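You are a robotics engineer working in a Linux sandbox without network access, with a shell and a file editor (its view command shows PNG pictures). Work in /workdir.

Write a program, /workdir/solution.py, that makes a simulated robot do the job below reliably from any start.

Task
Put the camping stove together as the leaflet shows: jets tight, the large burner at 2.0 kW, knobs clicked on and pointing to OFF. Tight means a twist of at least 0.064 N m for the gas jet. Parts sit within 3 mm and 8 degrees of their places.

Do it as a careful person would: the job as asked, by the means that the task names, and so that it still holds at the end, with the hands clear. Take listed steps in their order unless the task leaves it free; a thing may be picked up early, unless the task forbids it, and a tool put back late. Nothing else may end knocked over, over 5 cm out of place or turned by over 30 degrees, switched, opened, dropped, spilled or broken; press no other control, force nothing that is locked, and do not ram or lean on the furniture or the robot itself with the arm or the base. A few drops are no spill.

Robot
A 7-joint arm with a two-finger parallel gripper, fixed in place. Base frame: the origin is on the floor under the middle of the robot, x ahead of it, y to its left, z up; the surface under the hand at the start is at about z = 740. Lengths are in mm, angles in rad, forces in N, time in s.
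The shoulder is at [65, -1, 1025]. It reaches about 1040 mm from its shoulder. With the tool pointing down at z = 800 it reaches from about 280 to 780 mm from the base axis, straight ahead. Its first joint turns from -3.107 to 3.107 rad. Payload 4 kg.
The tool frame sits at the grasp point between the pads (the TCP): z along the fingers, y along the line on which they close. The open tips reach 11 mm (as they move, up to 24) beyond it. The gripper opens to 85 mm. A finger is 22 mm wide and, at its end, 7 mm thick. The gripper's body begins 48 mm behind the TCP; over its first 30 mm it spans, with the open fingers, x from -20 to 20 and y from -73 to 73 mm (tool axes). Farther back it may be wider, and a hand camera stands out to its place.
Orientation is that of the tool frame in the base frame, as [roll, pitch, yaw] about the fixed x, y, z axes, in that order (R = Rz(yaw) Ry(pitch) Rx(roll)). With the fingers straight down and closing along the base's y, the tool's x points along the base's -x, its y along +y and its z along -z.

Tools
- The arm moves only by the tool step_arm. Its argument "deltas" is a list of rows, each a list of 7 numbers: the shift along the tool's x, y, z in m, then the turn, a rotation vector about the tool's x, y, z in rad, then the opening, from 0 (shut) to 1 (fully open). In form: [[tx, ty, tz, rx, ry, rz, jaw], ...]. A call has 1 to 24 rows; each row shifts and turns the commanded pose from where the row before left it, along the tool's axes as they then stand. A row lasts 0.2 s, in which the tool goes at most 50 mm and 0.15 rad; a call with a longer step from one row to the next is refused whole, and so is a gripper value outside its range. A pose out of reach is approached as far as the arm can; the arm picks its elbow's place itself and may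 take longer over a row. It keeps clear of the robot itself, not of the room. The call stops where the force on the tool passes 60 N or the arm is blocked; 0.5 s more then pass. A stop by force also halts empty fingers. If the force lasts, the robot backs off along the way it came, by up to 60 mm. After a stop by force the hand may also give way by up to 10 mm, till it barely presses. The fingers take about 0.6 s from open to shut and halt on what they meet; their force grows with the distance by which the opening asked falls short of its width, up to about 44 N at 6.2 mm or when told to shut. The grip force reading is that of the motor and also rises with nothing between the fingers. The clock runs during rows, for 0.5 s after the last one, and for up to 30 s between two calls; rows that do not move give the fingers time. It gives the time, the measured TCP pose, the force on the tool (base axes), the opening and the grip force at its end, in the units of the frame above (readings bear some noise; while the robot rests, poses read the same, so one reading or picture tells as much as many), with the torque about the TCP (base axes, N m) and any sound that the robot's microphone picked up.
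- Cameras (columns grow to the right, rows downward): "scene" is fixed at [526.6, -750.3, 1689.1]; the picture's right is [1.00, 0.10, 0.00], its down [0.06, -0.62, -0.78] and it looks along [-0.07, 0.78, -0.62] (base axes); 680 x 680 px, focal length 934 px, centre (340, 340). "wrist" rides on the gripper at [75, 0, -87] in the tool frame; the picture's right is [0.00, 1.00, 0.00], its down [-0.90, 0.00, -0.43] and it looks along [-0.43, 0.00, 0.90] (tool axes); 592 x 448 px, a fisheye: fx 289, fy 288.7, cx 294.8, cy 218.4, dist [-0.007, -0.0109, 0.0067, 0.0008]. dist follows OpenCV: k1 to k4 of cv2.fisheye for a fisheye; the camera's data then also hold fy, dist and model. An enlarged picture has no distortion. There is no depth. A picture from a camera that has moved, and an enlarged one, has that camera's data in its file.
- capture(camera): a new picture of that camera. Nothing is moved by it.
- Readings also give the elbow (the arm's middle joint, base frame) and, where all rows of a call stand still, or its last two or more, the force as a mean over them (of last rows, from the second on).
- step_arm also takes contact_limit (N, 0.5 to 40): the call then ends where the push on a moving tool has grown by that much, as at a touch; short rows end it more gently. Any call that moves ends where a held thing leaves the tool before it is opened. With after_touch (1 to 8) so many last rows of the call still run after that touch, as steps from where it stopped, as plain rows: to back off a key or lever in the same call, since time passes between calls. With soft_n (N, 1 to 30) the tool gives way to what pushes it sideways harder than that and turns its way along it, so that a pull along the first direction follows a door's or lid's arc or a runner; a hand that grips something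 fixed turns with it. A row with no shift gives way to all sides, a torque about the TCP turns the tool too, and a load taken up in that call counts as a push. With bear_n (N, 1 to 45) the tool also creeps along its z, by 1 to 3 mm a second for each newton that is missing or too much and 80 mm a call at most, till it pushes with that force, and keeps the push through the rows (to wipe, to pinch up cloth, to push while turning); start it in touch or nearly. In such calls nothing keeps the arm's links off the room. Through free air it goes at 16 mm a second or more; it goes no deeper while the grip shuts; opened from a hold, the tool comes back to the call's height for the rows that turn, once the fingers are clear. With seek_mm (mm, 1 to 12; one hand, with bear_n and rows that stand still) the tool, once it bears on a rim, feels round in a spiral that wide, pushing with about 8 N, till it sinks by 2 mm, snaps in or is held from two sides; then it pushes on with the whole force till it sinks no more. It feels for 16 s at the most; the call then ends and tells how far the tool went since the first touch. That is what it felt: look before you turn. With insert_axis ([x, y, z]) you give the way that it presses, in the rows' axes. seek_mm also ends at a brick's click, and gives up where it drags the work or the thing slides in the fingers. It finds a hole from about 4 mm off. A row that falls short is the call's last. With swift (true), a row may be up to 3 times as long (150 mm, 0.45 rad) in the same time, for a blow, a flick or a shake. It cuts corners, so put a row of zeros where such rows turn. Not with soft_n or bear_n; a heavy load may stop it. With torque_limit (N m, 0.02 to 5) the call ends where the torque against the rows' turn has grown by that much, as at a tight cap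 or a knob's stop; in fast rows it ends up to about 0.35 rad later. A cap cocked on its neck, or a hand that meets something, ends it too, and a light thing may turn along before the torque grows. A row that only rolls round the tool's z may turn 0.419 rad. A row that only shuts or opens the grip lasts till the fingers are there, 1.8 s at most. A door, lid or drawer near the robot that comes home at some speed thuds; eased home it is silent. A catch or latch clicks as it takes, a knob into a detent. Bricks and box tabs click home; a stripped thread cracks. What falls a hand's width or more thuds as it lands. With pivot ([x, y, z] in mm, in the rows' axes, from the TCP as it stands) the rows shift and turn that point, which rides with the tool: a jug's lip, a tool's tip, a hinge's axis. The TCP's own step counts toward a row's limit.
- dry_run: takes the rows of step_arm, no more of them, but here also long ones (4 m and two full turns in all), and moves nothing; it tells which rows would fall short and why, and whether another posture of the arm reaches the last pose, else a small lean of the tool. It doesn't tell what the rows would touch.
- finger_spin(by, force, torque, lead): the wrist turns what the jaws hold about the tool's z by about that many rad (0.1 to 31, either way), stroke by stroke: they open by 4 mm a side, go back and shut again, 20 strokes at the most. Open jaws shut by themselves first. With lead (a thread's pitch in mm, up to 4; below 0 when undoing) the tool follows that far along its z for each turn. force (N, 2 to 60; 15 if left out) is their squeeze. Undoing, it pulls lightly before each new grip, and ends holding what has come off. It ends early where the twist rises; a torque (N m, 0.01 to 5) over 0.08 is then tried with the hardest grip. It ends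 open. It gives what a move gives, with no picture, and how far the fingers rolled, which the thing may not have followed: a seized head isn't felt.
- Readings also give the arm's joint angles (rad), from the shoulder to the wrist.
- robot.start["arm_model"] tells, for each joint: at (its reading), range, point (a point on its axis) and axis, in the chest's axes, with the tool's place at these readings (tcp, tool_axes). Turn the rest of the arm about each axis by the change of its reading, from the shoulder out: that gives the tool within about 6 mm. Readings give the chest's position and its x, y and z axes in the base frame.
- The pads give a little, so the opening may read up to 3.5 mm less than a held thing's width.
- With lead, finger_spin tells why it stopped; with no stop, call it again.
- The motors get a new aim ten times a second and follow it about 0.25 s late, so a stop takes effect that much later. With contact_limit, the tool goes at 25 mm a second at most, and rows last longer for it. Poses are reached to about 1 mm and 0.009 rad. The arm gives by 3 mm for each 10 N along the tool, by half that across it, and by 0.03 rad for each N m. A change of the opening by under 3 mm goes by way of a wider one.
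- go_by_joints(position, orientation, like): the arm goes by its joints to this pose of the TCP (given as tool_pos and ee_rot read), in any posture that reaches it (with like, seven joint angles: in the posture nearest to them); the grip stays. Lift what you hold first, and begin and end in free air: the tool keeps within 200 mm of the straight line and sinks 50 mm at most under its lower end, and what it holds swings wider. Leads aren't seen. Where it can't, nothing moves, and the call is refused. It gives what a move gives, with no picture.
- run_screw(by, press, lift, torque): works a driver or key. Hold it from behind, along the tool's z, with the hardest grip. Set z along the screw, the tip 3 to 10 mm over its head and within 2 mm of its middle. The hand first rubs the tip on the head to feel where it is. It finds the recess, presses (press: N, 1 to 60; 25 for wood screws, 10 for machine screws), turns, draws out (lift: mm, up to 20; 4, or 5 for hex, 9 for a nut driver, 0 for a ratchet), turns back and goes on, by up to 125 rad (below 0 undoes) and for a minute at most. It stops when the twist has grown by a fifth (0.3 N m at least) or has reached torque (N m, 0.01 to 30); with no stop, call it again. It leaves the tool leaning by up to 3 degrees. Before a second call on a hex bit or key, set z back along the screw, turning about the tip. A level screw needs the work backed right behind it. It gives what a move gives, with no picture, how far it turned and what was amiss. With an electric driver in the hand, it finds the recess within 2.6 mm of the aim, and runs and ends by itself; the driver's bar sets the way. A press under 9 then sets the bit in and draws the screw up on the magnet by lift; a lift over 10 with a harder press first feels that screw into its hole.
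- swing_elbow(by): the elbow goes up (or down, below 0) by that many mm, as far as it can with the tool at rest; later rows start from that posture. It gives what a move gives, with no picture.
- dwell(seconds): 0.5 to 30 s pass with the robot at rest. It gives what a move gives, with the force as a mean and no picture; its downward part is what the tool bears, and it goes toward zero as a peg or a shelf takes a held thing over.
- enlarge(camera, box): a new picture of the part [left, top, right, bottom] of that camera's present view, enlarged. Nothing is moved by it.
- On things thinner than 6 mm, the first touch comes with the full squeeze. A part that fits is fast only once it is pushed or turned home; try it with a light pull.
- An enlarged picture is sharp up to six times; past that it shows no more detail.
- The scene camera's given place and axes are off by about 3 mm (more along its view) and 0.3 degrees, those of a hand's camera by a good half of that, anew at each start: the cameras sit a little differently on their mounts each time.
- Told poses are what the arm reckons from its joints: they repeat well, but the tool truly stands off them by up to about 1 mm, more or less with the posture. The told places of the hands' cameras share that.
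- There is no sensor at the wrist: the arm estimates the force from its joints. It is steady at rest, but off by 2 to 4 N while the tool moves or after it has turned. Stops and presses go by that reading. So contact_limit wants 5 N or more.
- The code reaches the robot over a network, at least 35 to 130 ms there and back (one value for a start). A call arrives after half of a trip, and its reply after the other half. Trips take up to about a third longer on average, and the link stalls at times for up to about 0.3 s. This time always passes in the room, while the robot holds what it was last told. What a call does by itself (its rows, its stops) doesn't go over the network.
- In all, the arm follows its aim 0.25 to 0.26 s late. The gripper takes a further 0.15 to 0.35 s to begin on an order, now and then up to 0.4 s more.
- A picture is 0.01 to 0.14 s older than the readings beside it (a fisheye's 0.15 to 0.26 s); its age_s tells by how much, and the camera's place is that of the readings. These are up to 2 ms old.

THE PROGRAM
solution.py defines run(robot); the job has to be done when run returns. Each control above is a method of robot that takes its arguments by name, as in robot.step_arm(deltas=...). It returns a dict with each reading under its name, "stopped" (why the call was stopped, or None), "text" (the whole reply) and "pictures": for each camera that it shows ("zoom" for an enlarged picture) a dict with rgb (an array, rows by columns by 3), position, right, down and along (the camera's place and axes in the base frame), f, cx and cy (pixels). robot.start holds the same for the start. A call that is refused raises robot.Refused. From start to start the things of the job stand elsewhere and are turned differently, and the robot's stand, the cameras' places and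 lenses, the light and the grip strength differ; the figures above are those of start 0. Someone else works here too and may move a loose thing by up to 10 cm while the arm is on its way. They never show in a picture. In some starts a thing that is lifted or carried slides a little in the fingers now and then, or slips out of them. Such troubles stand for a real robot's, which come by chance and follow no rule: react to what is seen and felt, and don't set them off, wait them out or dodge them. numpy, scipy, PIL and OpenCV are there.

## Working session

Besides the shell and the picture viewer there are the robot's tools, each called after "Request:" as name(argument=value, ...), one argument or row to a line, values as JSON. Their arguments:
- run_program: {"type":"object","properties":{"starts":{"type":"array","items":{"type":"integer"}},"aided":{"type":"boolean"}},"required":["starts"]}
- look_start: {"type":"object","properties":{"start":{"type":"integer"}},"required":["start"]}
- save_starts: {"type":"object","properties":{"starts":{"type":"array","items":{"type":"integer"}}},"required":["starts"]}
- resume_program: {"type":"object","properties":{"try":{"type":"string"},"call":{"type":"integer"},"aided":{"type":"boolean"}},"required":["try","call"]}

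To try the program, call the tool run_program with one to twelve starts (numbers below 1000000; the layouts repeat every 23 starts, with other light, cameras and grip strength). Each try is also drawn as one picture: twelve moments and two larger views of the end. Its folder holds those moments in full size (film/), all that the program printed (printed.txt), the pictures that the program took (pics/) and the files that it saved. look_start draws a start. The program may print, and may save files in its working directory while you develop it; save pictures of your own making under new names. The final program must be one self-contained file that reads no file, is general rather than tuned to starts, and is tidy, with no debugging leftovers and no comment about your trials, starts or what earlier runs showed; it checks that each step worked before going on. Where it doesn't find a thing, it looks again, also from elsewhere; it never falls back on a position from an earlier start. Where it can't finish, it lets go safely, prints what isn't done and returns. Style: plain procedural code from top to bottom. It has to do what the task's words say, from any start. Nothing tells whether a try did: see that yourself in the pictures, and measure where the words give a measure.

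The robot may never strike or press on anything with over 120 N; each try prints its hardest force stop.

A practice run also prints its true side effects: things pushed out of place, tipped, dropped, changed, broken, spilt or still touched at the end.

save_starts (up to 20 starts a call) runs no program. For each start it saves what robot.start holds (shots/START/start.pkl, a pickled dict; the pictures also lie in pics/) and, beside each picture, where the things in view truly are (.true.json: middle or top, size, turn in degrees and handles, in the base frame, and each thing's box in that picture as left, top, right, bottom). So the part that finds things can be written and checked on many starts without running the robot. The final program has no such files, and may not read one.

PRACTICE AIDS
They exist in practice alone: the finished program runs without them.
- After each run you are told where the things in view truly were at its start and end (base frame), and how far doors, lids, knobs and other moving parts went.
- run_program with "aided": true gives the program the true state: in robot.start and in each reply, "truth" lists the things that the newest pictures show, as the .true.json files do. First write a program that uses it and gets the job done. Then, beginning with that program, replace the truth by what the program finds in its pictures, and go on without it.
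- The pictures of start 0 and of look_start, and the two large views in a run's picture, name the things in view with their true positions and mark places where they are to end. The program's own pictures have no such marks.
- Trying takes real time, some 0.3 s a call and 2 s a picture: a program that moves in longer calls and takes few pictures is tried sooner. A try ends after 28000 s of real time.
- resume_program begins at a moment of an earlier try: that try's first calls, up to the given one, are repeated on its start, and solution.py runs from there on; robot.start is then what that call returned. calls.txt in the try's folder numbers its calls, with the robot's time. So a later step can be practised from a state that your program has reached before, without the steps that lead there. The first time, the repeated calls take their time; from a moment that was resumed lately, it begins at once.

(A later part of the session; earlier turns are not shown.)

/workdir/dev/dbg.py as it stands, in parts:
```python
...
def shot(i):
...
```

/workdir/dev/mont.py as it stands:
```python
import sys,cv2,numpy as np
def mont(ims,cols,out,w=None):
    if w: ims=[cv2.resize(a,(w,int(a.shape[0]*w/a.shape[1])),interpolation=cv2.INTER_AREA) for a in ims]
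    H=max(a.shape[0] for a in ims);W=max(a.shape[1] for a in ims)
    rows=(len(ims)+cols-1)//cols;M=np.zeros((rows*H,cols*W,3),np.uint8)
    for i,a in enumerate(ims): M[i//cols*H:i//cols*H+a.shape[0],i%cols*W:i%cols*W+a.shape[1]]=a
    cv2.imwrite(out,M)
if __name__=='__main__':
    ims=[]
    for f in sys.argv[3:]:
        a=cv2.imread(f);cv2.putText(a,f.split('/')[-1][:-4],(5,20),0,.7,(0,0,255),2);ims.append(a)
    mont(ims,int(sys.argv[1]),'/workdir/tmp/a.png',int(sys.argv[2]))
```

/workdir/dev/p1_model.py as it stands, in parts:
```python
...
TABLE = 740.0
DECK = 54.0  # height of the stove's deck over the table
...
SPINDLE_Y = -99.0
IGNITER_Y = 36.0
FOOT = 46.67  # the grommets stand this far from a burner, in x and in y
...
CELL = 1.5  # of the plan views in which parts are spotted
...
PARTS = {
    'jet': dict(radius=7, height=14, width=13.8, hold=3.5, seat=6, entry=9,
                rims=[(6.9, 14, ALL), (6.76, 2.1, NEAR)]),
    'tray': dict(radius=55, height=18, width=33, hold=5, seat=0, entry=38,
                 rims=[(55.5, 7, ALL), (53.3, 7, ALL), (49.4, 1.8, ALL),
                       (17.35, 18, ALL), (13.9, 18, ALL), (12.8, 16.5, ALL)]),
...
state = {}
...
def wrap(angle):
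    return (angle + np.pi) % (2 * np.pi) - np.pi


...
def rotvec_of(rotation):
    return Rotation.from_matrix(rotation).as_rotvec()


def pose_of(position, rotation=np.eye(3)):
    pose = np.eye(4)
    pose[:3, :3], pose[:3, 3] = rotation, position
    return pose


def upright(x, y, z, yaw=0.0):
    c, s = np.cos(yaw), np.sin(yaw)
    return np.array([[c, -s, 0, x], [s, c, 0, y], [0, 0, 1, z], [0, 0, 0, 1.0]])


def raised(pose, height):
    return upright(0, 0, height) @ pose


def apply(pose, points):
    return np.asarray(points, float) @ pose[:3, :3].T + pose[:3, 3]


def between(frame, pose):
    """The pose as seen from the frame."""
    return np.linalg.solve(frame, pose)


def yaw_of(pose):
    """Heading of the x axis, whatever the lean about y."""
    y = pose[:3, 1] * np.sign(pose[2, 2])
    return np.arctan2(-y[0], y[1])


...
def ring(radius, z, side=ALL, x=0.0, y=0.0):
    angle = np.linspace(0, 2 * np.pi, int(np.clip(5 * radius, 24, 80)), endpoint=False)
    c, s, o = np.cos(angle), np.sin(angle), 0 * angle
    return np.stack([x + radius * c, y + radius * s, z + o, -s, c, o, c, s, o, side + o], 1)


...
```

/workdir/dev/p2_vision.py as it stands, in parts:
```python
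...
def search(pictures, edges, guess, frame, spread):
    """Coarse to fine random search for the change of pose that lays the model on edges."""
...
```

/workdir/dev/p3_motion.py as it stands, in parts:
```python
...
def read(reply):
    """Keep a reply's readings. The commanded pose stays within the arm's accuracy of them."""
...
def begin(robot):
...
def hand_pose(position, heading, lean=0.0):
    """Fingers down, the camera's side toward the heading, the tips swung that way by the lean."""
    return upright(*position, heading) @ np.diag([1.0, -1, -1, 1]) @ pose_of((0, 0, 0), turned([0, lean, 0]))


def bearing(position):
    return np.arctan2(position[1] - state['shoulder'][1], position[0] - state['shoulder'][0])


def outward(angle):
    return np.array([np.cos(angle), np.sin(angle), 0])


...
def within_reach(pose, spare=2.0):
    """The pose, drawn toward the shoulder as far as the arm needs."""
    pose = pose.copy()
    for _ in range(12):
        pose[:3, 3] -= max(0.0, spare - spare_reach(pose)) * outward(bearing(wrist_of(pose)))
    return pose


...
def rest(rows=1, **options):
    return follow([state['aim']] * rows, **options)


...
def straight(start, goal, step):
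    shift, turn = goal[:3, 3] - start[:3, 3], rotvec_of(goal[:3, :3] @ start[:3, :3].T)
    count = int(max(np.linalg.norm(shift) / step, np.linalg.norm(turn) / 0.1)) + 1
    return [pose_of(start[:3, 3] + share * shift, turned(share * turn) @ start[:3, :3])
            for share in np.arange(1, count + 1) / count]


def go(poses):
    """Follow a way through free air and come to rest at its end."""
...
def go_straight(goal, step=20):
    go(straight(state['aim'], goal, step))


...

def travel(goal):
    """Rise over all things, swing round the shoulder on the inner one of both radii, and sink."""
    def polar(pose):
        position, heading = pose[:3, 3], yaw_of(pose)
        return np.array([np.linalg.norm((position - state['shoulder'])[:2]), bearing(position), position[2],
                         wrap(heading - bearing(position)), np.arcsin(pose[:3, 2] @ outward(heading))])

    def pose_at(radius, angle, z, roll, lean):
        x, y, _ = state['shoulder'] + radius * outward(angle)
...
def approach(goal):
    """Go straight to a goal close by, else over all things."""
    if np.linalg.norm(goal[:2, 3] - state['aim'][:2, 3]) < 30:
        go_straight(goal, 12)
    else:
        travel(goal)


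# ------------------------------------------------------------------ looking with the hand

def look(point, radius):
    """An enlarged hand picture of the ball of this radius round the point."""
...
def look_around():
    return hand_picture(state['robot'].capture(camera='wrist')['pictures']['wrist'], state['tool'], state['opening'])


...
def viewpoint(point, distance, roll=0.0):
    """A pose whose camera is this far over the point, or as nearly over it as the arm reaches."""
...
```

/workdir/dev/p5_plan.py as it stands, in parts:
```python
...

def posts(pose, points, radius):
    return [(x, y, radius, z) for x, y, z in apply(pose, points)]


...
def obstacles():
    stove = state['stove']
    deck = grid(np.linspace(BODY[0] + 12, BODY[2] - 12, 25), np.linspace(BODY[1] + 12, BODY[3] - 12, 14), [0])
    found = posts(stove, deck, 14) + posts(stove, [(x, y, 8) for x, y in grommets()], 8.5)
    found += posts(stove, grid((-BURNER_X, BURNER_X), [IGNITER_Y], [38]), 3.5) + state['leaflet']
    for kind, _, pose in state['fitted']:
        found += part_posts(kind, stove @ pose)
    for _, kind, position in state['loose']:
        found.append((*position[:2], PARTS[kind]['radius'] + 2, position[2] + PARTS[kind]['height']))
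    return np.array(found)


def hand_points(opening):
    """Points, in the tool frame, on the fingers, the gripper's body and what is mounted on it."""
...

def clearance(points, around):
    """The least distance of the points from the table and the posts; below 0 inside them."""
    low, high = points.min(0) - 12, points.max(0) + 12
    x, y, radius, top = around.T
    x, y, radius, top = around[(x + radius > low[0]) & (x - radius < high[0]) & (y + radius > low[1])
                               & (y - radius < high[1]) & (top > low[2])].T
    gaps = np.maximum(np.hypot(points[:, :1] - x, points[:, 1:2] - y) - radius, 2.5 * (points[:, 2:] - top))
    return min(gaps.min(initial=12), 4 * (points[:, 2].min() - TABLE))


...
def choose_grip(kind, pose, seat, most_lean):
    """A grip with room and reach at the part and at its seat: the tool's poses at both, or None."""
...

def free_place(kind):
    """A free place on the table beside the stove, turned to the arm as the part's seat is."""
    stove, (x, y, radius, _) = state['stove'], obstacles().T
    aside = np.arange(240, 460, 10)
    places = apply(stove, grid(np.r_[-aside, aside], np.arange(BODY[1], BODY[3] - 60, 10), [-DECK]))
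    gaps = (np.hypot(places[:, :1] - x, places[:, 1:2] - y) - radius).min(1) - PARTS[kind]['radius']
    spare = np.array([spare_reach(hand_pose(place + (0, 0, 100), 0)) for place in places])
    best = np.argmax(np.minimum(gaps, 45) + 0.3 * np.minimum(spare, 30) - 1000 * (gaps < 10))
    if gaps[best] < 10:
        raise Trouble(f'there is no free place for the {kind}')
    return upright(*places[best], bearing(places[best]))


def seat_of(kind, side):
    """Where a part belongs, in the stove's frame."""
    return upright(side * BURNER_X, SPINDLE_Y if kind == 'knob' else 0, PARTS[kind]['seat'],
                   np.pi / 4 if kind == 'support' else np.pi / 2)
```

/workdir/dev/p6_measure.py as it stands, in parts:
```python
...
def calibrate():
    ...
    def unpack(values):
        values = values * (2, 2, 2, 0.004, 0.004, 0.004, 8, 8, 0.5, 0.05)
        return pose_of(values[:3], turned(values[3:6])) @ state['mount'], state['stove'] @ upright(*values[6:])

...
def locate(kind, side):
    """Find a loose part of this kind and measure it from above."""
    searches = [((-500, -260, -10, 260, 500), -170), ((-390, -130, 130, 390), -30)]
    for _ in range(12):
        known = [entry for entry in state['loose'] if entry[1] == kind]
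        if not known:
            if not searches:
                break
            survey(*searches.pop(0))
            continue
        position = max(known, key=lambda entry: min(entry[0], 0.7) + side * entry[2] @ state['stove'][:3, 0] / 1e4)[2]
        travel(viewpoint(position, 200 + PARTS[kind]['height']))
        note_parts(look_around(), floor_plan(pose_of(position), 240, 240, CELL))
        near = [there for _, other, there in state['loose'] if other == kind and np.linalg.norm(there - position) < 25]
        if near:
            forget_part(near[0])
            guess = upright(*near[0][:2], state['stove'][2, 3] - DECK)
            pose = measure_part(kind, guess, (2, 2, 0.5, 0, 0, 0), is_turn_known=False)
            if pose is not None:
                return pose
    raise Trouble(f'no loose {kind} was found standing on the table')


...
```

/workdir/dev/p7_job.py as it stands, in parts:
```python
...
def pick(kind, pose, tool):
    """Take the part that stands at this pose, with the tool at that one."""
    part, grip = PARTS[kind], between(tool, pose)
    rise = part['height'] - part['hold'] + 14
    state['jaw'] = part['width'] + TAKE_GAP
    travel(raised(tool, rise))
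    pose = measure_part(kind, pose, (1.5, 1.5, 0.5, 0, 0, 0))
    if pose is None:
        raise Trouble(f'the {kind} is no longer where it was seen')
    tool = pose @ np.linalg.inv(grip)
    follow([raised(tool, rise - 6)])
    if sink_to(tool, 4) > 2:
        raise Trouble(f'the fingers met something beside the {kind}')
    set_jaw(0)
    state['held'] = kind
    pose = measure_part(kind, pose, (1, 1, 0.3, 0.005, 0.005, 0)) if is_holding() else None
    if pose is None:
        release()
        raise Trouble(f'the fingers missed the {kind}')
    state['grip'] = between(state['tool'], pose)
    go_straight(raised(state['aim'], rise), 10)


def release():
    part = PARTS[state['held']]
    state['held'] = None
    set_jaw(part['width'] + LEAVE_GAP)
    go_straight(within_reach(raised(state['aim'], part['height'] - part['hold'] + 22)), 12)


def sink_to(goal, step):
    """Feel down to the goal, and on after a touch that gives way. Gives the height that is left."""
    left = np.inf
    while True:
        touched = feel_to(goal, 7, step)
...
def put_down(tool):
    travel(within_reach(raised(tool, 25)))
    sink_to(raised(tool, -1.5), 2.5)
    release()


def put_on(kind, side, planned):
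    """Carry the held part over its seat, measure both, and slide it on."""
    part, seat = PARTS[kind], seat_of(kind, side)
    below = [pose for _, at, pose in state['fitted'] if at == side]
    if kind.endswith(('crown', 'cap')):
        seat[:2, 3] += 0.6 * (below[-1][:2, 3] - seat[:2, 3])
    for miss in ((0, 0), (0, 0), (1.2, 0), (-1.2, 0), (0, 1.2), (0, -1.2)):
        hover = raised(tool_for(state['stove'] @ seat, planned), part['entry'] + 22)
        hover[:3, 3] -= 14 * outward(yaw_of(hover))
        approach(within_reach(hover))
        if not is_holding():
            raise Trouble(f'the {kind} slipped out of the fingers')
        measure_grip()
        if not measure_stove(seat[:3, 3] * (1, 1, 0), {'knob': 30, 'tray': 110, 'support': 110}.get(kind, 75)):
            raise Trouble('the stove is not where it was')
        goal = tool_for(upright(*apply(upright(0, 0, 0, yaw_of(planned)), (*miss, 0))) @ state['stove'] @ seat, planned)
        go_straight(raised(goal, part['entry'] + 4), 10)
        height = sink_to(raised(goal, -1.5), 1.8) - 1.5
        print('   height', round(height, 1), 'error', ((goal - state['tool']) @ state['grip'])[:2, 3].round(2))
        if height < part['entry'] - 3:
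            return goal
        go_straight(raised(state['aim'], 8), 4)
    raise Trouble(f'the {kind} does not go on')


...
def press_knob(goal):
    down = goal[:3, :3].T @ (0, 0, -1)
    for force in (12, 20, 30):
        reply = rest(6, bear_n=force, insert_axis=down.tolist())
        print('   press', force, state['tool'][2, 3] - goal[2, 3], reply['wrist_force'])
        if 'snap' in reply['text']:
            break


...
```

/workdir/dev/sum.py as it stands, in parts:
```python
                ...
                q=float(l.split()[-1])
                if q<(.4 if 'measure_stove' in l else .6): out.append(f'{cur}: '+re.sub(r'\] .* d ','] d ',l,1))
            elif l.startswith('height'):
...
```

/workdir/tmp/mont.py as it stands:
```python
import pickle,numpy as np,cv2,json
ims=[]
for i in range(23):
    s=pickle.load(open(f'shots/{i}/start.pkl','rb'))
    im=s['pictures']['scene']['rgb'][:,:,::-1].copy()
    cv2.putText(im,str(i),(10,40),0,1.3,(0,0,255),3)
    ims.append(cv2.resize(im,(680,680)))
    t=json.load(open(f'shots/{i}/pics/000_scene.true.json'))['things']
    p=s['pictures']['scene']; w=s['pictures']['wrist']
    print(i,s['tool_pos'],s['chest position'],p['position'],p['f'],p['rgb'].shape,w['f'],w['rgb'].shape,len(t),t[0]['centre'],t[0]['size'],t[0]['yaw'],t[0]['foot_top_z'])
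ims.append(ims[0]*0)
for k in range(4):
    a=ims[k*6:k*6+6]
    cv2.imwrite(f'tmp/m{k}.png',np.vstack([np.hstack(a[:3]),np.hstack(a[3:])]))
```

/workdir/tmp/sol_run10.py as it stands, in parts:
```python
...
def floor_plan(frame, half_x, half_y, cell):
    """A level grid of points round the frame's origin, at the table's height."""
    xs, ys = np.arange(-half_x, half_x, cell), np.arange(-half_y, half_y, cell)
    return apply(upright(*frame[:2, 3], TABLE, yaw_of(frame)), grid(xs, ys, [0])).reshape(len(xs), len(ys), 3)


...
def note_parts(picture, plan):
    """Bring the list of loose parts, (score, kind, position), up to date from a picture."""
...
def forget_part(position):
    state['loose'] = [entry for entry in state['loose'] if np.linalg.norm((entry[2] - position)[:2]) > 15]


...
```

Request:
run_program(
  starts=[11,2,3,7,12,15],
  aided=true,
)

```text
start 11: the program ran to its end; ended at 418 s after 200 calls; force stops 0; side effects: none; picture: runs/011_start11/film.png
truly, at the start (base frame, mm): stove body middle [485.0, 556.0, 786.0], turned -45.0 degrees; drip tray middle [220.0, 665.0, 749.0], turned 22.0 degrees; mixing tube middle [368.0, 421.0, 753.0], turned -56.0 degrees; large burner crown middle [721.0, 200.0, 748.0], turned 88.0 degrees; large burner cap middle [70.0, 707.0, 748.0], turned 59.0 degrees; pan support middle [338.0, 810.0, 775.0], turned -116.0 degrees; drip tray middle [598.0, 256.0, 749.0], turned -130.0 degrees; mixing tube middle [653.0, 408.0, 753.0], turned 159.0 degrees; small burner crown middle [117.0, 839.0, 748.0], turned 78.0 degrees; small burner cap middle [641.0, 114.0, 748.0], turned -70.0 degrees; pan support middle [817.0, 415.0, 775.0], turned -110.0 degrees; gas jet middle [319.0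, 436.0, 747.0], turned 139.0 degrees; control knob middle [250.0, 503.0, 750.0], turned 162.0 degrees; gas jet middle [296.0, 462.0, 747.0], turned -92.0 degrees; control knob middle [451.0, 301.0, 750.0], turned 54.0 degrees
truly, at the end (base frame, mm): stove body middle [485.0, 556.0, 786.0], turned -45.0 degrees; drip tray middle [220.0, 665.0, 749.0], turned 22.0 degrees; mixing tube middle [368.0, 421.0, 753.0], turned -56.0 degrees; large burner crown middle [721.0, 200.0, 748.0], turned 88.0 degrees; large burner cap middle [70.0, 707.0, 748.0], turned 59.0 degrees; pan support middle [338.0, 810.0, 775.0], turned -116.0 degrees; drip tray middle [598.0, 256.0, 749.0], turned -130.0 degrees; mixing tube middle [653.0, 408.0, 753.0], turned 159.0 degrees; small burner crown middle [117.0, 839.0, 748.0], turned 78.0 degrees; small burner cap middle [641.0, 114.0, 748.0], turned -70.0 degrees; pan support middle [817.0, 415.0, 775.0], turned -110.0 degrees; gas jet middle [378.0, 465.0, 747.0], turned -77.0 degrees; control knob middle [250.0, 503.0, 750.0], turned 162.0 degrees; gas jet middle [432.0, 628.0, 807.0], turned -149.0 degrees; control knob middle [451.0, 301.0, 750.0], turned 54.0 degrees

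start 2: the program ran to its end; ended at 682 s after 334 calls; force stops 0; side effects: none; picture: runs/011_start2/film.png
truly, at the start (base frame, mm): stove body middle [401.0, 538.0, 786.0], turned -46.0 degrees; drip tray middle [102.0, 647.0, 749.0], turned 39.0 degrees; mixing tube middle [291.0, 341.0, 753.0], turned -66.0 degrees; large burner crown middle [618.0, 98.0, 748.0], turned -142.0 degrees; large burner cap middle [-27.0, 777.0, 748.0], turned 73.0 degrees; pan support middle [289.0, 865.0, 775.0], turned -42.0 degrees; drip tray middle [488.0, 255.0, 749.0], turned -128.0 degrees; mixing tube middle [158.0, 433.0, 753.0], turned -108.0 degrees; small burner crown middle [-53.0, 642.0, 748.0], turned 154.0 degrees; small burner cap middle [758.0, 244.0, 748.0], turned -153.0 degrees; pan support middle [623.0, 331.0, 775.0], turned 135.0 degrees; gas jet middle [228.0, 335.0, 747.0], turned 26.0 degrees; control knob middle [246.0, 441.0, 750.0], turned 70.0 degrees; gas jet middle [344.0, 291.0, 747.0], turned -160.0 degrees; control knob middle [373.0, 177.0, 750.0], turned -174.0 degrees
truly, at the end (base frame, mm): stove body middle [401.0, 538.0, 786.0], turned -46.0 degrees; drip tray middle [349.0, 611.0, 803.0], turned -45.0 degrees; large burner crown middle [350.0, 611.0, 828.0], turned -88.0 degrees; large burner cap middle [350.0, 611.0, 838.0], turned 67.0 degrees; pan support middle [349.0, 611.0, 829.0], turned -45.0 degrees; drip tray middle [472.0, 485.0, 803.0], turned -45.0 degrees; small burner crown middle [473.0, 485.0, 828.0], turned 109.0 degrees; small burner cap middle [473.0, 485.0, 838.0], turned -119.0 degrees; pan support middle [473.0, 485.0, 829.0], turned -136.0 degrees; control knob middle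 [279.0, 541.0, 806.0], turned -45.0 degrees; control knob middle [402.0, 416.0, 806.0], turned -45.0 degrees

start 3: the program ran to its end; ended at 659 s after 330 calls; force stops 0; side effects: none; picture: runs/011_start3/film.png
truly, at the start (base frame, mm): stove body middle [419.0, 486.0, 786.0], turned -44.0 degrees; drip tray middle [131.0, 584.0, 749.0], turned 16.0 degrees; mixing tube middle [178.0, 416.0, 753.0], turned -12.0 degrees; large burner crown middle [613.0, 45.0, 748.0], turned -57.0 degrees; large burner cap middle [77.0, 794.0, 748.0], turned 15.0 degrees; pan support middle [245.0, 716.0, 775.0], turned -25.0 degrees; drip tray middle [626.0, 250.0, 749.0], turned -137.0 degrees; mixing tube middle [266.0, 339.0, 753.0], turned 84.0 degrees; small burner crown middle [-24.0, 659.0, 748.0], turned -72.0 degrees; small burner cap middle [751.0, 157.0, 748.0], turned 67.0 degrees; pan support middle [749.0, 393.0, 775.0], turned 69.0 degrees; gas jet middle [245.0, 402.0, 747.0], turned -96.0 degrees; control knob middle [223.0, 464.0, 750.0], turned -136.0 degrees; gas jet middle [429.0, 255.0, 747.0], turned 168.0 degrees; control knob middle [362.0, 275.0, 750.0], turned -44.0 degrees
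truly, at the end (base frame, mm): stove body middle [419.0, 486.0, 786.0], turned -44.0 degrees; drip tray middle [365.0, 558.0, 803.0], turned -44.0 degrees; large burner crown middle [364.0, 557.0, 828.0], turned 9.0 degrees; large burner cap middle [365.0, 557.0, 838.0], turned -30.0 degrees; pan support middle [365.0, 557.0, 829.0], turned -44.0 degrees; drip tray middle [492.0, 436.0, 803.0], turned -44.0 degrees; small burner crown middle [492.0, 436.0, 828.0], turned -126.0 degrees; small burner cap middle [492.0, 436.0, 838.0], turned 123.0 degrees; pan support middle [492.0, 435.0, 829.0], turned 46.0 degrees; control knob middle [423.0, 364.0, 806.0], turned -43.0 degrees; control knob middle [296.0, 485.0, 806.0], turned -43.0 degrees

start 7: the program ran to its end; ended at 617 s after 315 calls; force stops 0; side effects: none; picture: runs/011_start7/film.png
truly, at the start (base frame, mm): stove body middle [391.0, 458.0, 786.0], turned -45.0 degrees; drip tray middle [76.0, 579.0, 749.0], turned 18.0 degrees; mixing tube middle [318.0, 288.0, 753.0], turned -16.0 degrees; large burner crown middle [674.0, 98.0, 748.0], turned 153.0 degrees; large burner cap middle [50.0, 784.0, 748.0], turned -154.0 degrees; pan support middle [210.0, 681.0, 775.0], turned -25.0 degrees; drip tray middle [567.0, 177.0, 749.0], turned -106.0 degrees; mixing tube middle [205.0, 344.0, 753.0], turned -162.0 degrees; small burner crown middle [-89.0, 646.0, 748.0], turned -174.0 degrees; small burner cap middle [553.0, 17.0, 748.0], turned -69.0 degrees; pan support middle [712.0, 293.0, 775.0], turned -114.0 degrees; gas jet middle [235.0, 398.0, 747.0], turned -146.0 degrees; control knob middle [183.0, 432.0, 750.0], turned -30.0 degrees; gas jet middle [315.0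, 226.0, 747.0], turned 31.0 degrees; control knob middle [435.0, 123.0, 750.0], turned -153.0 degrees; leaflet middle [556.0, 669.0, 873.0], turned -54.0 degrees
truly, at the end (base frame, mm): stove body middle [391.0, 458.0, 786.0], turned -45.0 degrees; drip tray middle [338.0, 530.0, 803.0], turned -45.0 degrees; large burner crown middle [338.0, 530.0, 828.0], turned -151.0 degrees; large burner cap middle [338.0, 530.0, 838.0], turned -158.0 degrees; pan support middle [338.0, 530.0, 829.0], turned -44.0 degrees; drip tray middle [463.0, 407.0, 803.0], turned -44.0 degrees; small burner crown middle [464.0, 407.0, 828.0], turned 122.0 degrees; small burner cap middle [464.0, 408.0, 838.0], turned 7.0 degrees; pan support middle [464.0, 407.0, 829.0], turned -134.0 degrees; control knob middle [269.0, 459.0, 806.0], turned -44.0 degrees; control knob middle [394.0, 336.0, 806.0], turned -44.0 degrees

start 12: the program ran to its end; ended at 674 s after 326 calls; force stops 0; side effects: none; picture: runs/011_start12/film.png
truly, at the start (base frame, mm): stove body middle [467.0, 534.0, 786.0], turned -46.0 degrees; drip tray middle [106.0, 596.0, 749.0], turned -135.0 degrees; mixing tube middle [33.0, 673.0, 753.0], turned -28.0 degrees; large burner crown middle [648.0, 89.0, 748.0], turned 77.0 degrees; large burner cap middle [116.0, 853.0, 748.0], turned -66.0 degrees; pan support middle [232.0, 708.0, 775.0], turned 145.0 degrees; drip tray middle [554.0, 218.0, 749.0], turned -98.0 degrees; mixing tube middle [452.0, 313.0, 753.0], turned -25.0 degrees; small burner crown middle [46.0, 798.0, 748.0], turned -77.0 degrees; small burner cap middle [668.0, 282.0, 748.0], turned 45.0 degrees; pan support middle [772.0, 365.0, 775.0], turned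 -22.0 degrees; gas jet middle [191.0, 485.0, 747.0], turned -145.0 degrees; control knob middle [281.0, 500.0, 750.0], turned 48.0 degrees; gas jet middle [246.0, 422.0, 747.0], turned 91.0 degrees; control knob middle [337.0, 370.0, 750.0], turned -99.0 degrees
truly, at the end (base frame, mm): stove body middle [467.0, 534.0, 786.0], turned -46.0 degrees; drip tray middle [416.0, 608.0, 803.0], turned -46.0 degrees; large burner crown middle [415.0, 608.0, 828.0], turned 130.0 degrees; large burner cap middle [416.0, 608.0, 838.0], turned -32.0 degrees; pan support middle [416.0, 608.0, 829.0], turned 134.0 degrees; drip tray middle [537.0, 480.0, 803.0], turned -46.0 degrees; small burner crown middle [538.0, 481.0, 828.0], turned -124.0 degrees; small burner cap middle [538.0, 481.0, 838.0], turned 99.0 degrees; pan support middle [538.0, 480.0, 829.0], turned 44.0 degrees; control knob middle [345.0, 539.0, 806.0], turned -46.0 degrees; control knob middle [466.0, 412.0, 806.0], turned -46.0 degrees

start 15: the program ran to its end; ended at 682 s after 321 calls; force stops 0; side effects: none; picture: runs/011_start15/film.png
truly, at the start (base frame, mm): stove body middle [431.0, 496.0, 786.0], turned -44.0 degrees; drip tray middle [138.0, 590.0, 749.0], turned 5.0 degrees; mixing tube middle [320.0, 378.0, 753.0], turned -140.0 degrees; large burner crown middle [634.0, 117.0, 748.0], turned -27.0 degrees; large burner cap middle [37.0, 700.0, 748.0], turned 134.0 degrees; pan support middle [250.0, 718.0, 775.0], turned -30.0 degrees; drip tray middle [537.0, 205.0, 749.0], turned -156.0 degrees; mixing tube middle [360.0, 328.0, 753.0], turned -123.0 degrees; small burner crown middle [188.0, 843.0, 748.0], turned 52.0 degrees; small burner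 cap middle [583.0, 324.0, 748.0], turned 69.0 degrees; pan support middle [749.0, 274.0, 775.0], turned -39.0 degrees; gas jet middle [257.0, 416.0, 747.0], turned 23.0 degrees; control knob middle [257.0, 352.0, 750.0], turned 47.0 degrees; gas jet middle [402.0, 208.0, 747.0], turned -22.0 degrees; control knob middle [384.0, 277.0, 750.0], turned 53.0 degrees
truly, at the end (base frame, mm): stove body middle [431.0, 496.0, 786.0], turned -44.0 degrees; drip tray middle [377.0, 568.0, 803.0], turned -44.0 degrees; large burner crown middle [377.0, 568.0, 828.0], turned 20.0 degrees; large burner cap middle [377.0, 568.0, 838.0], turned 120.0 degrees; pan support middle [377.0, 568.0, 829.0], turned -44.0 degrees; drip tray middle [503.0, 445.0, 803.0], turned -43.0 degrees; small burner crown middle [504.0, 445.0, 828.0], turned 9.0 degrees; small burner cap middle [503.0, 445.0, 838.0], turned 155.0 degrees; pan support middle [504.0, 445.0, 829.0], turned 46.0 degrees; control knob middle [308.0, 496.0, 806.0], turned -44.0 degrees; control knob middle [434.0, 374.0, 806.0], turned -46.0 degrees; leaflet middle [644.0, 638.0, 873.0], turned -46.0 degrees
```

```bash
cd /workdir && sed -i "s/'\] d ',l,1)/'] d ',l,count=1)/" dev/sum.py && python3 dev/sum.py 11; sed -n '/== jet -1/,$p' runs/011_start11/printed.txt | sed 's/^ *//' | cut -c1-220 | head -60
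```

```text
011_start15 seated 14 worst 2.0 tight 2 snap 2 real time 1191
     knob 1: press 20 -6.074884508723812 [-6.0, -3.9, 15.5]
011_start3 seated 14 worst 1.4 tight 2 snap 2 real time 1166
     knob 1: PLAN lean 0.00 rolls -0.5 1.6 True
     knob 1: press 20 -1.1706479864230914 [-8.6, -5.6, 19.2]
011_start7 seated 14 worst 1.6 tight 2 snap 2 real time 1138
011_start11 seated 1 worst 0.7 tight 1 snap 0 real time 697
     jet 1: t 182.9 [494.6, 457.6, 878.9] F [-0.2, -1.9, -2.2] o 0.0 ['heard: thud', 'stopped in row 13: the held thing left the tool; the commanded pose is now the measured one']
     jet 1: TROUBLE the arm was stopped in row 13: the held thing left the tool; the commanded pose is now the measured one
     jet 1: LOST [('gas jet', [378.0, 465.0, 747.0], 88), ('gas jet', [432.0, 628.0, 807.0], 0)]
     jet 1: fit measure_part [22] d [ 0.  -2.2  0. ] q 0.18
     jet 1: fit measure_part [29] d [-0.9 -1.2 -0. ] q 0.24
     jet 1: fit measure_part [35] d [ 0.9 -1.6  0. ] q 0.20
     jet 1: fit measure_part [37] d [-0.6  0.   0. ] q 0.32
     jet 1: TROUBLE no loose jet was found standing on the table
     jet 1: fit measure_part [44] d [ 0.1 -0.2  0. ] q 0.24
     jet 1: fit measure_part [50] d [ 0.5 -1.9 -0. ] q 0.24
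     jet 1: fit measure_part [52] d [0.3 1.3 0. ] q 0.29
     jet 1: TROUBLE no loose jet was found standing on the table
     jet 1: fit measure_part [59] d [-1.  -1.4  0.1] q 0.32
     jet 1: fit measure_part [65] d [ 0.3 -2.  -0. ] q 0.26
011_start2 seated 14 worst 1.4 tight 2 snap 2 real time 1151
     jet -1: height 7.5 error [0.62 0.41]
     jet -1: height 1.9 error [-0.12 -0.69]
     support -1: fit measure_stove [86] d [-1.2 -0.6 -0.1] q 0.32
     knob 1: fit measure_part [104] d [ 0.8 -0.8 -0. ] q 0.06
     knob 1: TROUBLE the knob is no longer where it was seen
011_start12 seated 14 worst 1.5 tight 2 snap 2 real time 1119
     knob -1: PLAN lean 0.00 rolls -0.3 -1.6 True
== jet -1
fit measure_part [10] 294.35 462.19 740.83 yaw -0.0 tilt 0.0 d [ 0.9 -0.4 -0.1] q 1.00
PLAN lean 0.12 rolls 0.9 -0.1 False
fit measure_part [11] 294.93 462.85 740.68 yaw -0.0 tilt 0.0 d [ 0.6  0.7 -0.1] q 0.98
fit measure_part [12] 294.39 462.62 740.59 yaw 0.0 tilt 0.1 d [-0.5 -0.2 -0.1] q 0.89
fit measure_grip [13] 424.31 615.38 831.46 yaw -54.1 tilt 0.3 d [ 0.   0.  -0.1] q 0.91
fit measure_grip [13] 424.11 615.07 830.56 yaw -54.1 tilt 0.9 d [-0.2 -0.3 -1. ] q 0.91
fit measure_stove [14] 495.06 566.44 794.76 yaw -44.4 tilt 0.0 d [ 0.4  0.6 -0.1] q 0.92
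t 59.1 [432.2, 627.1, 832.3] F [-0.9, 1.0, 1.8] o 13.9 ['stopped in row 9']
height 2.7 error [ 0.02 -0.62]
t 128.7 [432.4, 628.3, 828.4] F [-2.0, 1.0, 1.5] o 21.4 ['fingers rolled: 15.359', 'strokes: 6']
t 163.0 [432.3, 627.3, 828.0] F [-1.1, 0.2, 0.6] o 21.4 ['fingers rolled: 3.194', 'strokes: 4', 'stopped: the twist at the wrist rose to the torque asked for']
fit measure_part [15] 432.47 628.57 801.16 yaw -54.3 tilt 0.4 d [0.3 0.5 0.4] q 0.94
SEATED jet -1 [-0.19  0.57  0.4 ] 0.4
== jet 1
fit measure_part [17] 318.00 436.68 740.81 yaw -0.0 tilt 0.0 d [ 0.6 -0.4  0. ] q 1.00
PLAN lean 0.06 rolls -0.5 0.0 False
fit measure_part [18] 319.02 437.24 740.51 yaw -0.0 tilt 0.0 d [ 1.   0.6 -0.3] q 0.96
fit measure_part [19] 318.80 437.81 740.46 yaw -0.0 tilt 0.0 d [-0.2  0.6 -0. ] q 0.85
t 182.9 [494.6, 457.6, 878.9] F [-0.2, -1.9, -2.2] o 0.0 ['heard: thud', 'stopped in row 13: the held thing left the tool; the commanded pose is now the measured one']
TROUBLE the arm was stopped in row 13: the held thing left the tool; the commanded pose is now the measured one
LOST [('gas jet', [378.0, 465.0, 747.0], 88), ('gas jet', [432.0, 628.0, 807.0], 0)]
fit measure_part [22] 647.18 547.37 740.77 yaw -0.0 tilt 0.0 d [ 0.  -2.2  0. ] q 0.18
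fit measure_part [29] 377.02 465.12 740.74 yaw -0.0 tilt 0.0 d [-0.9 -1.2 -0. ] q 0.24
fit measure_part [35] 647.35 547.23 740.77 yaw -0.0 tilt 0.0 d [ 0.9 -1.6  0. ] q 0.20
fit measure_part [37] 376.86 465.96 740.79 yaw -0.0 tilt 0.0 d [-0.6  0.   0. ] q 0.32
TROUBLE no loose jet was found standing on the table
fit measure_part [44] 376.99 465.06 740.80 yaw -0.0 tilt 0.0 d [ 0.1 -0.2  0. ] q 0.24
fit measure_part [50] 647.49 547.38 740.75 yaw -0.0 tilt 0.0 d [ 0.5 -1.9 -0. ] q 0.24
fit measure_part [52] 376.69 466.12 740.77 yaw -0.0 tilt 0.0 d [0.3 1.3 0. ] q 0.29
TROUBLE no loose jet was found standing on the table
fit measure_part [59] 376.89 464.90 740.84 yaw -0.0 tilt 0.0 d [-1.  -1.4  0.1] q 0.32
fit measure_part [65] 647.29 547.33 740.76 yaw -0.0 tilt 0.0 d [ 0.3 -2.  -0. ] q 0.26
fit measure_part [67] 376.57 466.00 740.81 yaw -0.0 tilt 0.0 d [-0.9  0.1  0. ] q 0.29
TROUBLE no loose jet was found standing on the table
fit measure_part [74] 376.47 465.12 740.77 yaw -0.0 tilt 0.0 d [-0.4 -0.2  0. ] q 0.26
fit measure_part [80] 647.31 547.19 740.77 yaw -0.0 tilt 0.0 d [-0.1 -1.7  0. ] q 0.23
fit measure_part [82] 376.44 465.03 740.83 yaw -0.0 tilt 0.0 d [-1.5  0.2  0.1] q 0.29
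TROUBLE no loose jet was found standing on the table
STOP gave up
real time 697
```

```bash
cd /workdir
for s in 15 3; do sed -n '/== knob 1/,$p' runs/011_start$s/printed.txt | sed 's/^ *//' | cut -c1-200 | tail -n 14 | head -12; done; grep -h mount runs/011_*/printed.txt; python3 - <<'EOF'
exec(open('/workdir/dev/dbg.py').read())
import re
for d in sorted(glob.glob('/workdir/runs/011_*')):
    for l in open(d+'/printed.txt'):
        if l.startswith('=='): cur=l[3:-1]
        if 'measure_grip' in l:
            v=np.array(re.search(r'd \[(.*)\]',l).group(1).split(),float);t=float(re.search(r'tilt (\S+)',l).group(1))
            if np.linalg.norm(v)>1.2 or t>2: print(d[-7:],cur,v,t,l.split()[-1])
EOF
```

```text
fit measure_part [103] 385.16 277.54 740.58 yaw 143.5 tilt 0.1 d [0.3 0.3 0.2] q 0.91
fit measure_grip [104] 426.21 365.77 832.18 yaw 46.4 tilt 0.0 d [-0.1 -0.1 -0. ] q 0.89
fit measure_grip [104] 426.18 365.77 832.16 yaw 46.3 tilt 0.1 d [-0.1 -0.1 -0. ] q 0.88
fit measure_stove [105] 440.75 505.81 795.86 yaw -43.7 tilt 0.0 d [-0.8 -1.1  0.5] q 0.81
t 669.9 [435.4, 373.2, 832.6] F [1.6, 0.4, 0.1] o 33.6 ['stopped in row 9']
t 671.3 [435.3, 373.2, 832.5] F [-1.2, -0.1, 0.7] o 33.6 ['stopped in row 4']
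height 8.3 error [0.15 0.6 ]
press 12 -0.27488450872385783 [-2.2, -0.7, 1.1]
t 674.8 [436.1, 374.2, 818.1] F [-6.0, -3.9, 15.5] o 33.6 ['heard: snap']
press 20 -6.074884508723812 [-6.0, -3.9, 15.5]
fit measure_part [106] 434.92 372.91 796.24 yaw 44.9 tilt 0.3 d [-1.  -0.5 -1.6] q 0.88
SEATED knob 1 [-0.35 -1.07 -1.62] 0.3
fit measure_part [108] 156.58 576.49 739.37 yaw 81.1 tilt 0.1 d [-0.3  0.4  0.2] q 0.91
fit measure_grip [109] 414.96 352.64 830.59 yaw 46.0 tilt 0.2 d [-0.1 -0.1 -0.1] q 0.95
fit measure_grip [109] 414.93 352.61 830.54 yaw 46.0 tilt 0.2 d [-0.1 -0.2 -0.1] q 0.95
fit measure_stove [110] 429.25 496.48 794.16 yaw -44.2 tilt 0.0 d [1.2 0.5 0.3] q 0.74
t 647.6 [423.3, 365.2, 831.7] F [0.7, -1.3, -2.0] o 33.6 ['stopped in row 9']
t 649.0 [423.3, 365.1, 831.6] F [-0.8, 0.9, 0.5] o 33.6 ['stopped in row 4']
height 8.7 error [ 0.27 -0.59]
press 12 4.129352013576863 [-1.9, 1.2, -0.1]
t 652.5 [422.9, 364.3, 821.7] F [-8.6, -5.6, 19.2] o 33.6 ['heard: snap']
press 20 -1.1706479864230914 [-8.6, -5.6, 19.2]
fit measure_part [111] 422.67 363.94 795.25 yaw 46.2 tilt 0.3 d [-0.8 -0.2 -0.9] q 0.88
SEATED knob 1 [-0.4  -0.68 -0.91] 0.3
mount [ 73.78064898  -1.19745171 -87.62681248] [-0.35407066 -0.3414504   1.53315541] [494.68129204 565.86593111 794.88896315]
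mount [ 74.39069387   1.01484062 -88.92402343] [-0.34784957 -0.35191795  1.54289836] [477.19810576 543.88176253 793.85554543]
mount [ 73.9343443    2.86407282 -85.55255219] [-0.34586444 -0.34940082  1.52999677] [440.76865357 505.48876221 795.01538271]
mount [ 74.33188602  -0.95726113 -85.71597952] [-0.34936622 -0.34921249  1.55017434] [410.62254699 548.47154339 793.21377462]
mount [ 74.0284224    1.32012188 -86.8132264 ] [-0.34642266 -0.35343709  1.55042916] [428.190481   496.28073832 793.27402036]
mount [ 75.03707806  -0.19985768 -87.0606781 ] [-0.34423187 -0.34841157  1.53981947] [401.01101155 468.68424164 794.24128246]
```

```bash
cd /workdir && python3 - <<'EOF'
s=open('dev/p5_plan.py').read()
s=s.replace('''def clearance(points, around):
    """The least distance of the points from the table and the posts; below 0 inside them."""
    low, high = points.min(0) - 12, points.max(0) + 12
    x, y, radius, top = around.T
    x, y, radius, top = around[(x + radius > low[0]) & (x - radius < high[0]) & (y + radius > low[1])
                               & (y - radius < high[1]) & (top > low[2])].T
    gaps = np.maximum(np.hypot(points[:, :1] - x, points[:, 1:2] - y) - radius, 2.5 * (points[:, 2:] - top))
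    return min(gaps.min(initial=12), 4 * (points[:, 2].min() - TABLE))
''','''def gaps_to(points, around):
    """How far each point lies beside and over each of the posts near by."""
    low, high = points.min(0) - 12, points.max(0) + 12
    x, y, radius, _ = around.T
    near = (x + radius > low[0]) & (x - radius < high[0]) & (y + radius > low[1]) & (y - radius < high[1])
    x, y, radius, top = around[near].T
    return np.hypot(points[:, :1] - x, points[:, 1:2] - y) - radius, points[:, 2:] - top


def clearance(points, around):
    """The room between the points and the table and posts; below 0 inside them."""
    beside, over = gaps_to(points, around)
    return min(np.maximum(beside, 2.5 * over).min(initial=12), 4 * (points[:, 2].min() - table_top()))
''')
s=s.replace('''def free_place(''','''def low_way(goal):
    """A way for the held part to the goal that stays just over the table and what stands on it."""
    part, around = PARTS[state['held']], obstacles()
    underside = np.vstack([ring(share * part['radius'], 0)[::2, :3] for share in (0.4, 0.7, 1)])
    points = np.vstack([hand_points(part['width'])[::2], apply(state['grip'], underside)])
    start, end = polar(state['aim'], state['roll']), polar(goal)

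    def lifted(pose):
        world = apply(pose, points)
        beside, over = gaps_to(world, around)
        return pose[2, 3] + 12 - over[beside < 8].min(initial=world[:, 2].min() - table_top())

    ways = []
    for pull in (0, 50, 100, 150):
        middle = (start + end) / 2
        middle[0] = max(middle[0] - pull, min(start[0], end[0]) - 60)
        stops = np.vstack([[start], *[divided(a, b, 14, 0.08) for a, b in ((start, middle), (middle, end))]])
        needed = np.array([lifted(from_polar(stop)) for stop in stops])
        apart = np.abs(np.subtract.outer(*[np.arange(len(stops))] * 2))
        stops[:, 2] = (needed - 20 * np.maximum(apart - 1, 0)).max(1)
        ways.append((np.sum(stops[:, 2] - min(start[2], end[2]) + 30) + 2 * pull, stops))
    return [start, *min(ways, key=lambda way: way[0])[1], end]


def carry(goal):
    sweep(low_way(goal), goal, 18)


def free_place(''')
s=s.replace('''def posts(pose''','''def table_top():
    return state['stove'][2, 3] - DECK


def posts(pose''')
open('dev/p5_plan.py','w').write(s)

s=open('dev/p3_motion.py').read()
a=s.index("def travel(goal)");b=s.index("# ------------------------------------------------------------------ looking with")
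s=s[:a]+'''def polar(pose, roll=0.0):
    """A tool pose as radius and bearing from the shoulder, height, roll (near the given one) and lean."""
    position, heading = pose[:3, 3], yaw_of(pose)
    return np.array([np.linalg.norm((position - state['shoulder'])[:2]), bearing(position), position[2],
                     roll + wrap(heading - bearing(position) - roll), np.arcsin(pose[:3, 2] @ outward(heading))])


def from_polar(stop):
    radius, angle, z, roll, lean = stop
    x, y, _ = state['shoulder'] + radius * outward(angle)
    return within_reach(hand_pose((x, y, z), angle + roll, lean))


def divided(start, end, step, turn):
    """Polar stops after the start up to the end, no farther apart than the step and the turn."""
    radius, angle, z, roll, lean = end - start
    length = np.linalg.norm([radius, angle * max(start[0], end[0]), z])
    return np.linspace(start, end, 2 + int(max(length / step, np.hypot(angle + roll, lean) / turn)))[1:]


def sweep(stops, goal, step):
    """Swing round the shoulder through these polar stops, the last of which stands for the goal."""
    poses = [from_polar(stop) for a, b in zip(stops, stops[1:]) for stop in divided(a, b, step, 0.12)]
    way = [state['aim']]
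    for pose in poses[:-1] + [goal]:
        change = between(way[-1], pose)
        is_long = np.linalg.norm(change[:3, 3]) > 45 or np.linalg.norm(rotvec_of(change[:3, :3])) > 0.135
        way += straight(way[-1], pose, step) if is_long else [pose]
    go(way[1:])


def travel(goal):
    """With an empty hand: rise over all things, swing round on the inner one of both radii, and sink."""
    start, end = polar(state['aim'], state['roll']), polar(goal)
    tops = [IGNITER_TOP] + [pose[2, 3] + PARTS[kind]['height'] for kind, _, pose in state['fitted']]
    up, over = start.copy(), end.copy()
    up[2], over[2] = np.maximum([start[2], end[2]], TABLE + DECK + max(tops) + 40)
    inner, outer = (up, over) if up[0] < over[0] else (over, up)
    sweep([start, up, inner + (outer - inner) * [0.1, 0.8, 0.5, 0.7, 0.3], over, end], goal, 38)


'''+s[b:]
open('dev/p3_motion.py','w').write(s)
s=open('dev/p1_model.py').read()
s=s.replace("IGNITER_Y = 36.0","IGNITER_Y, IGNITER_TOP = 36.0, 38.0")
open('dev/p1_model.py','w').write(s)
s=open('dev/p6_measure.py').read()
s=s.replace("8, 8, 0.5, 0.05)","8, 8, 1, 0.05)").replace("state['stove'][2, 3] - DECK","table_top()")
open('dev/p6_measure.py','w').write(s)
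s=open('dev/p7_job.py').read()
s=s.replace("    travel(within_reach(raised(tool, 25)))\n","    carry(within_reach(raised(tool, 12)))\n")
s=s.replace("    go_straight(raised(state['aim'], rise), 10)\n","    go_straight(raised(state['aim'], 12), 6)\n")
s=s.replace("    for miss in ((0, 0), (0, 0),","    for attempt, miss in enumerate(((0, 0), (0, 0),").replace("(0, -1.2)):","(0, -1.2))):")
s=s.replace("        approach(within_reach(hover))\n","        (go_straight if attempt else carry)(within_reach(hover))\n")
s=s.replace("for force in (12, 20, 30):\n        reply = rest(6,","for force in (12, 12, 18, 26):\n        reply = rest(8,")
s=s.replace("""                state['held'] = None
""","""                state['held'] = None
                slip = state['tool'][:3, 3]
                state['jaw'] = 85
                travel(viewpoint(np.array([*slip[:2], 794]), 230))
                look(np.array([*slip[:2], 794]), 120)
                note_parts(look_around(), floor_plan(pose_of(slip), 300, 300, CELL))
            elif 'no loose' in str(trouble):
                raise
""")
open('dev/p7_job.py','w').write(s)
EOF
sed -i 's/\[IGNITER_Y\], \[38\]/[IGNITER_Y], [IGNITER_TOP]/' dev/p5_plan.py; dev/build.sh
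python3 - <<'EOF'
exec(open('/workdir/dev/dbg.py').read())
class R: pass
s,sc,wr,st,parts=shot(2);r=R();r.start=s;begin(r);state['stove']=st
state['loose']=[(1,k,p) for k,p,_ in parts]
c=[x for x in parts if x[0]=='large crown'][0];forget_part(c[1]);pose=upright(*c[1]);k=c[0]
a,b=choose_grip(k,pose,st@seat_of(k,-1),.7);state.update(aim=raised(a,12),roll=0,held=k,grip=between(a,pose))
t=time.time();w=low_way(raised(b,34));print(time.time()-t,len(w));print(np.array([apply(np.linalg.inv(st),from_polar(x)[:3,3]) for x in w[::3]]).round().T)
EOF
```

```text
0.17689728736877441 49
[[ 467.  442.  404.  366.  327.  288.  250.  211.  184.  154.  123.   89.   54.   17.  -21.  -61.  -88.]
 [-166. -155. -141. -130. -122. -117. -115. -116.  -96.  -77.  -59.  -44.  -30.  -19.  -10.   -3.    0.]
 [ -19.  -19.  -19.   -1.   -1.   -1.   12.   35.   35.   43.   43.   43.   43.   43.   43.   53.   83.]]
```

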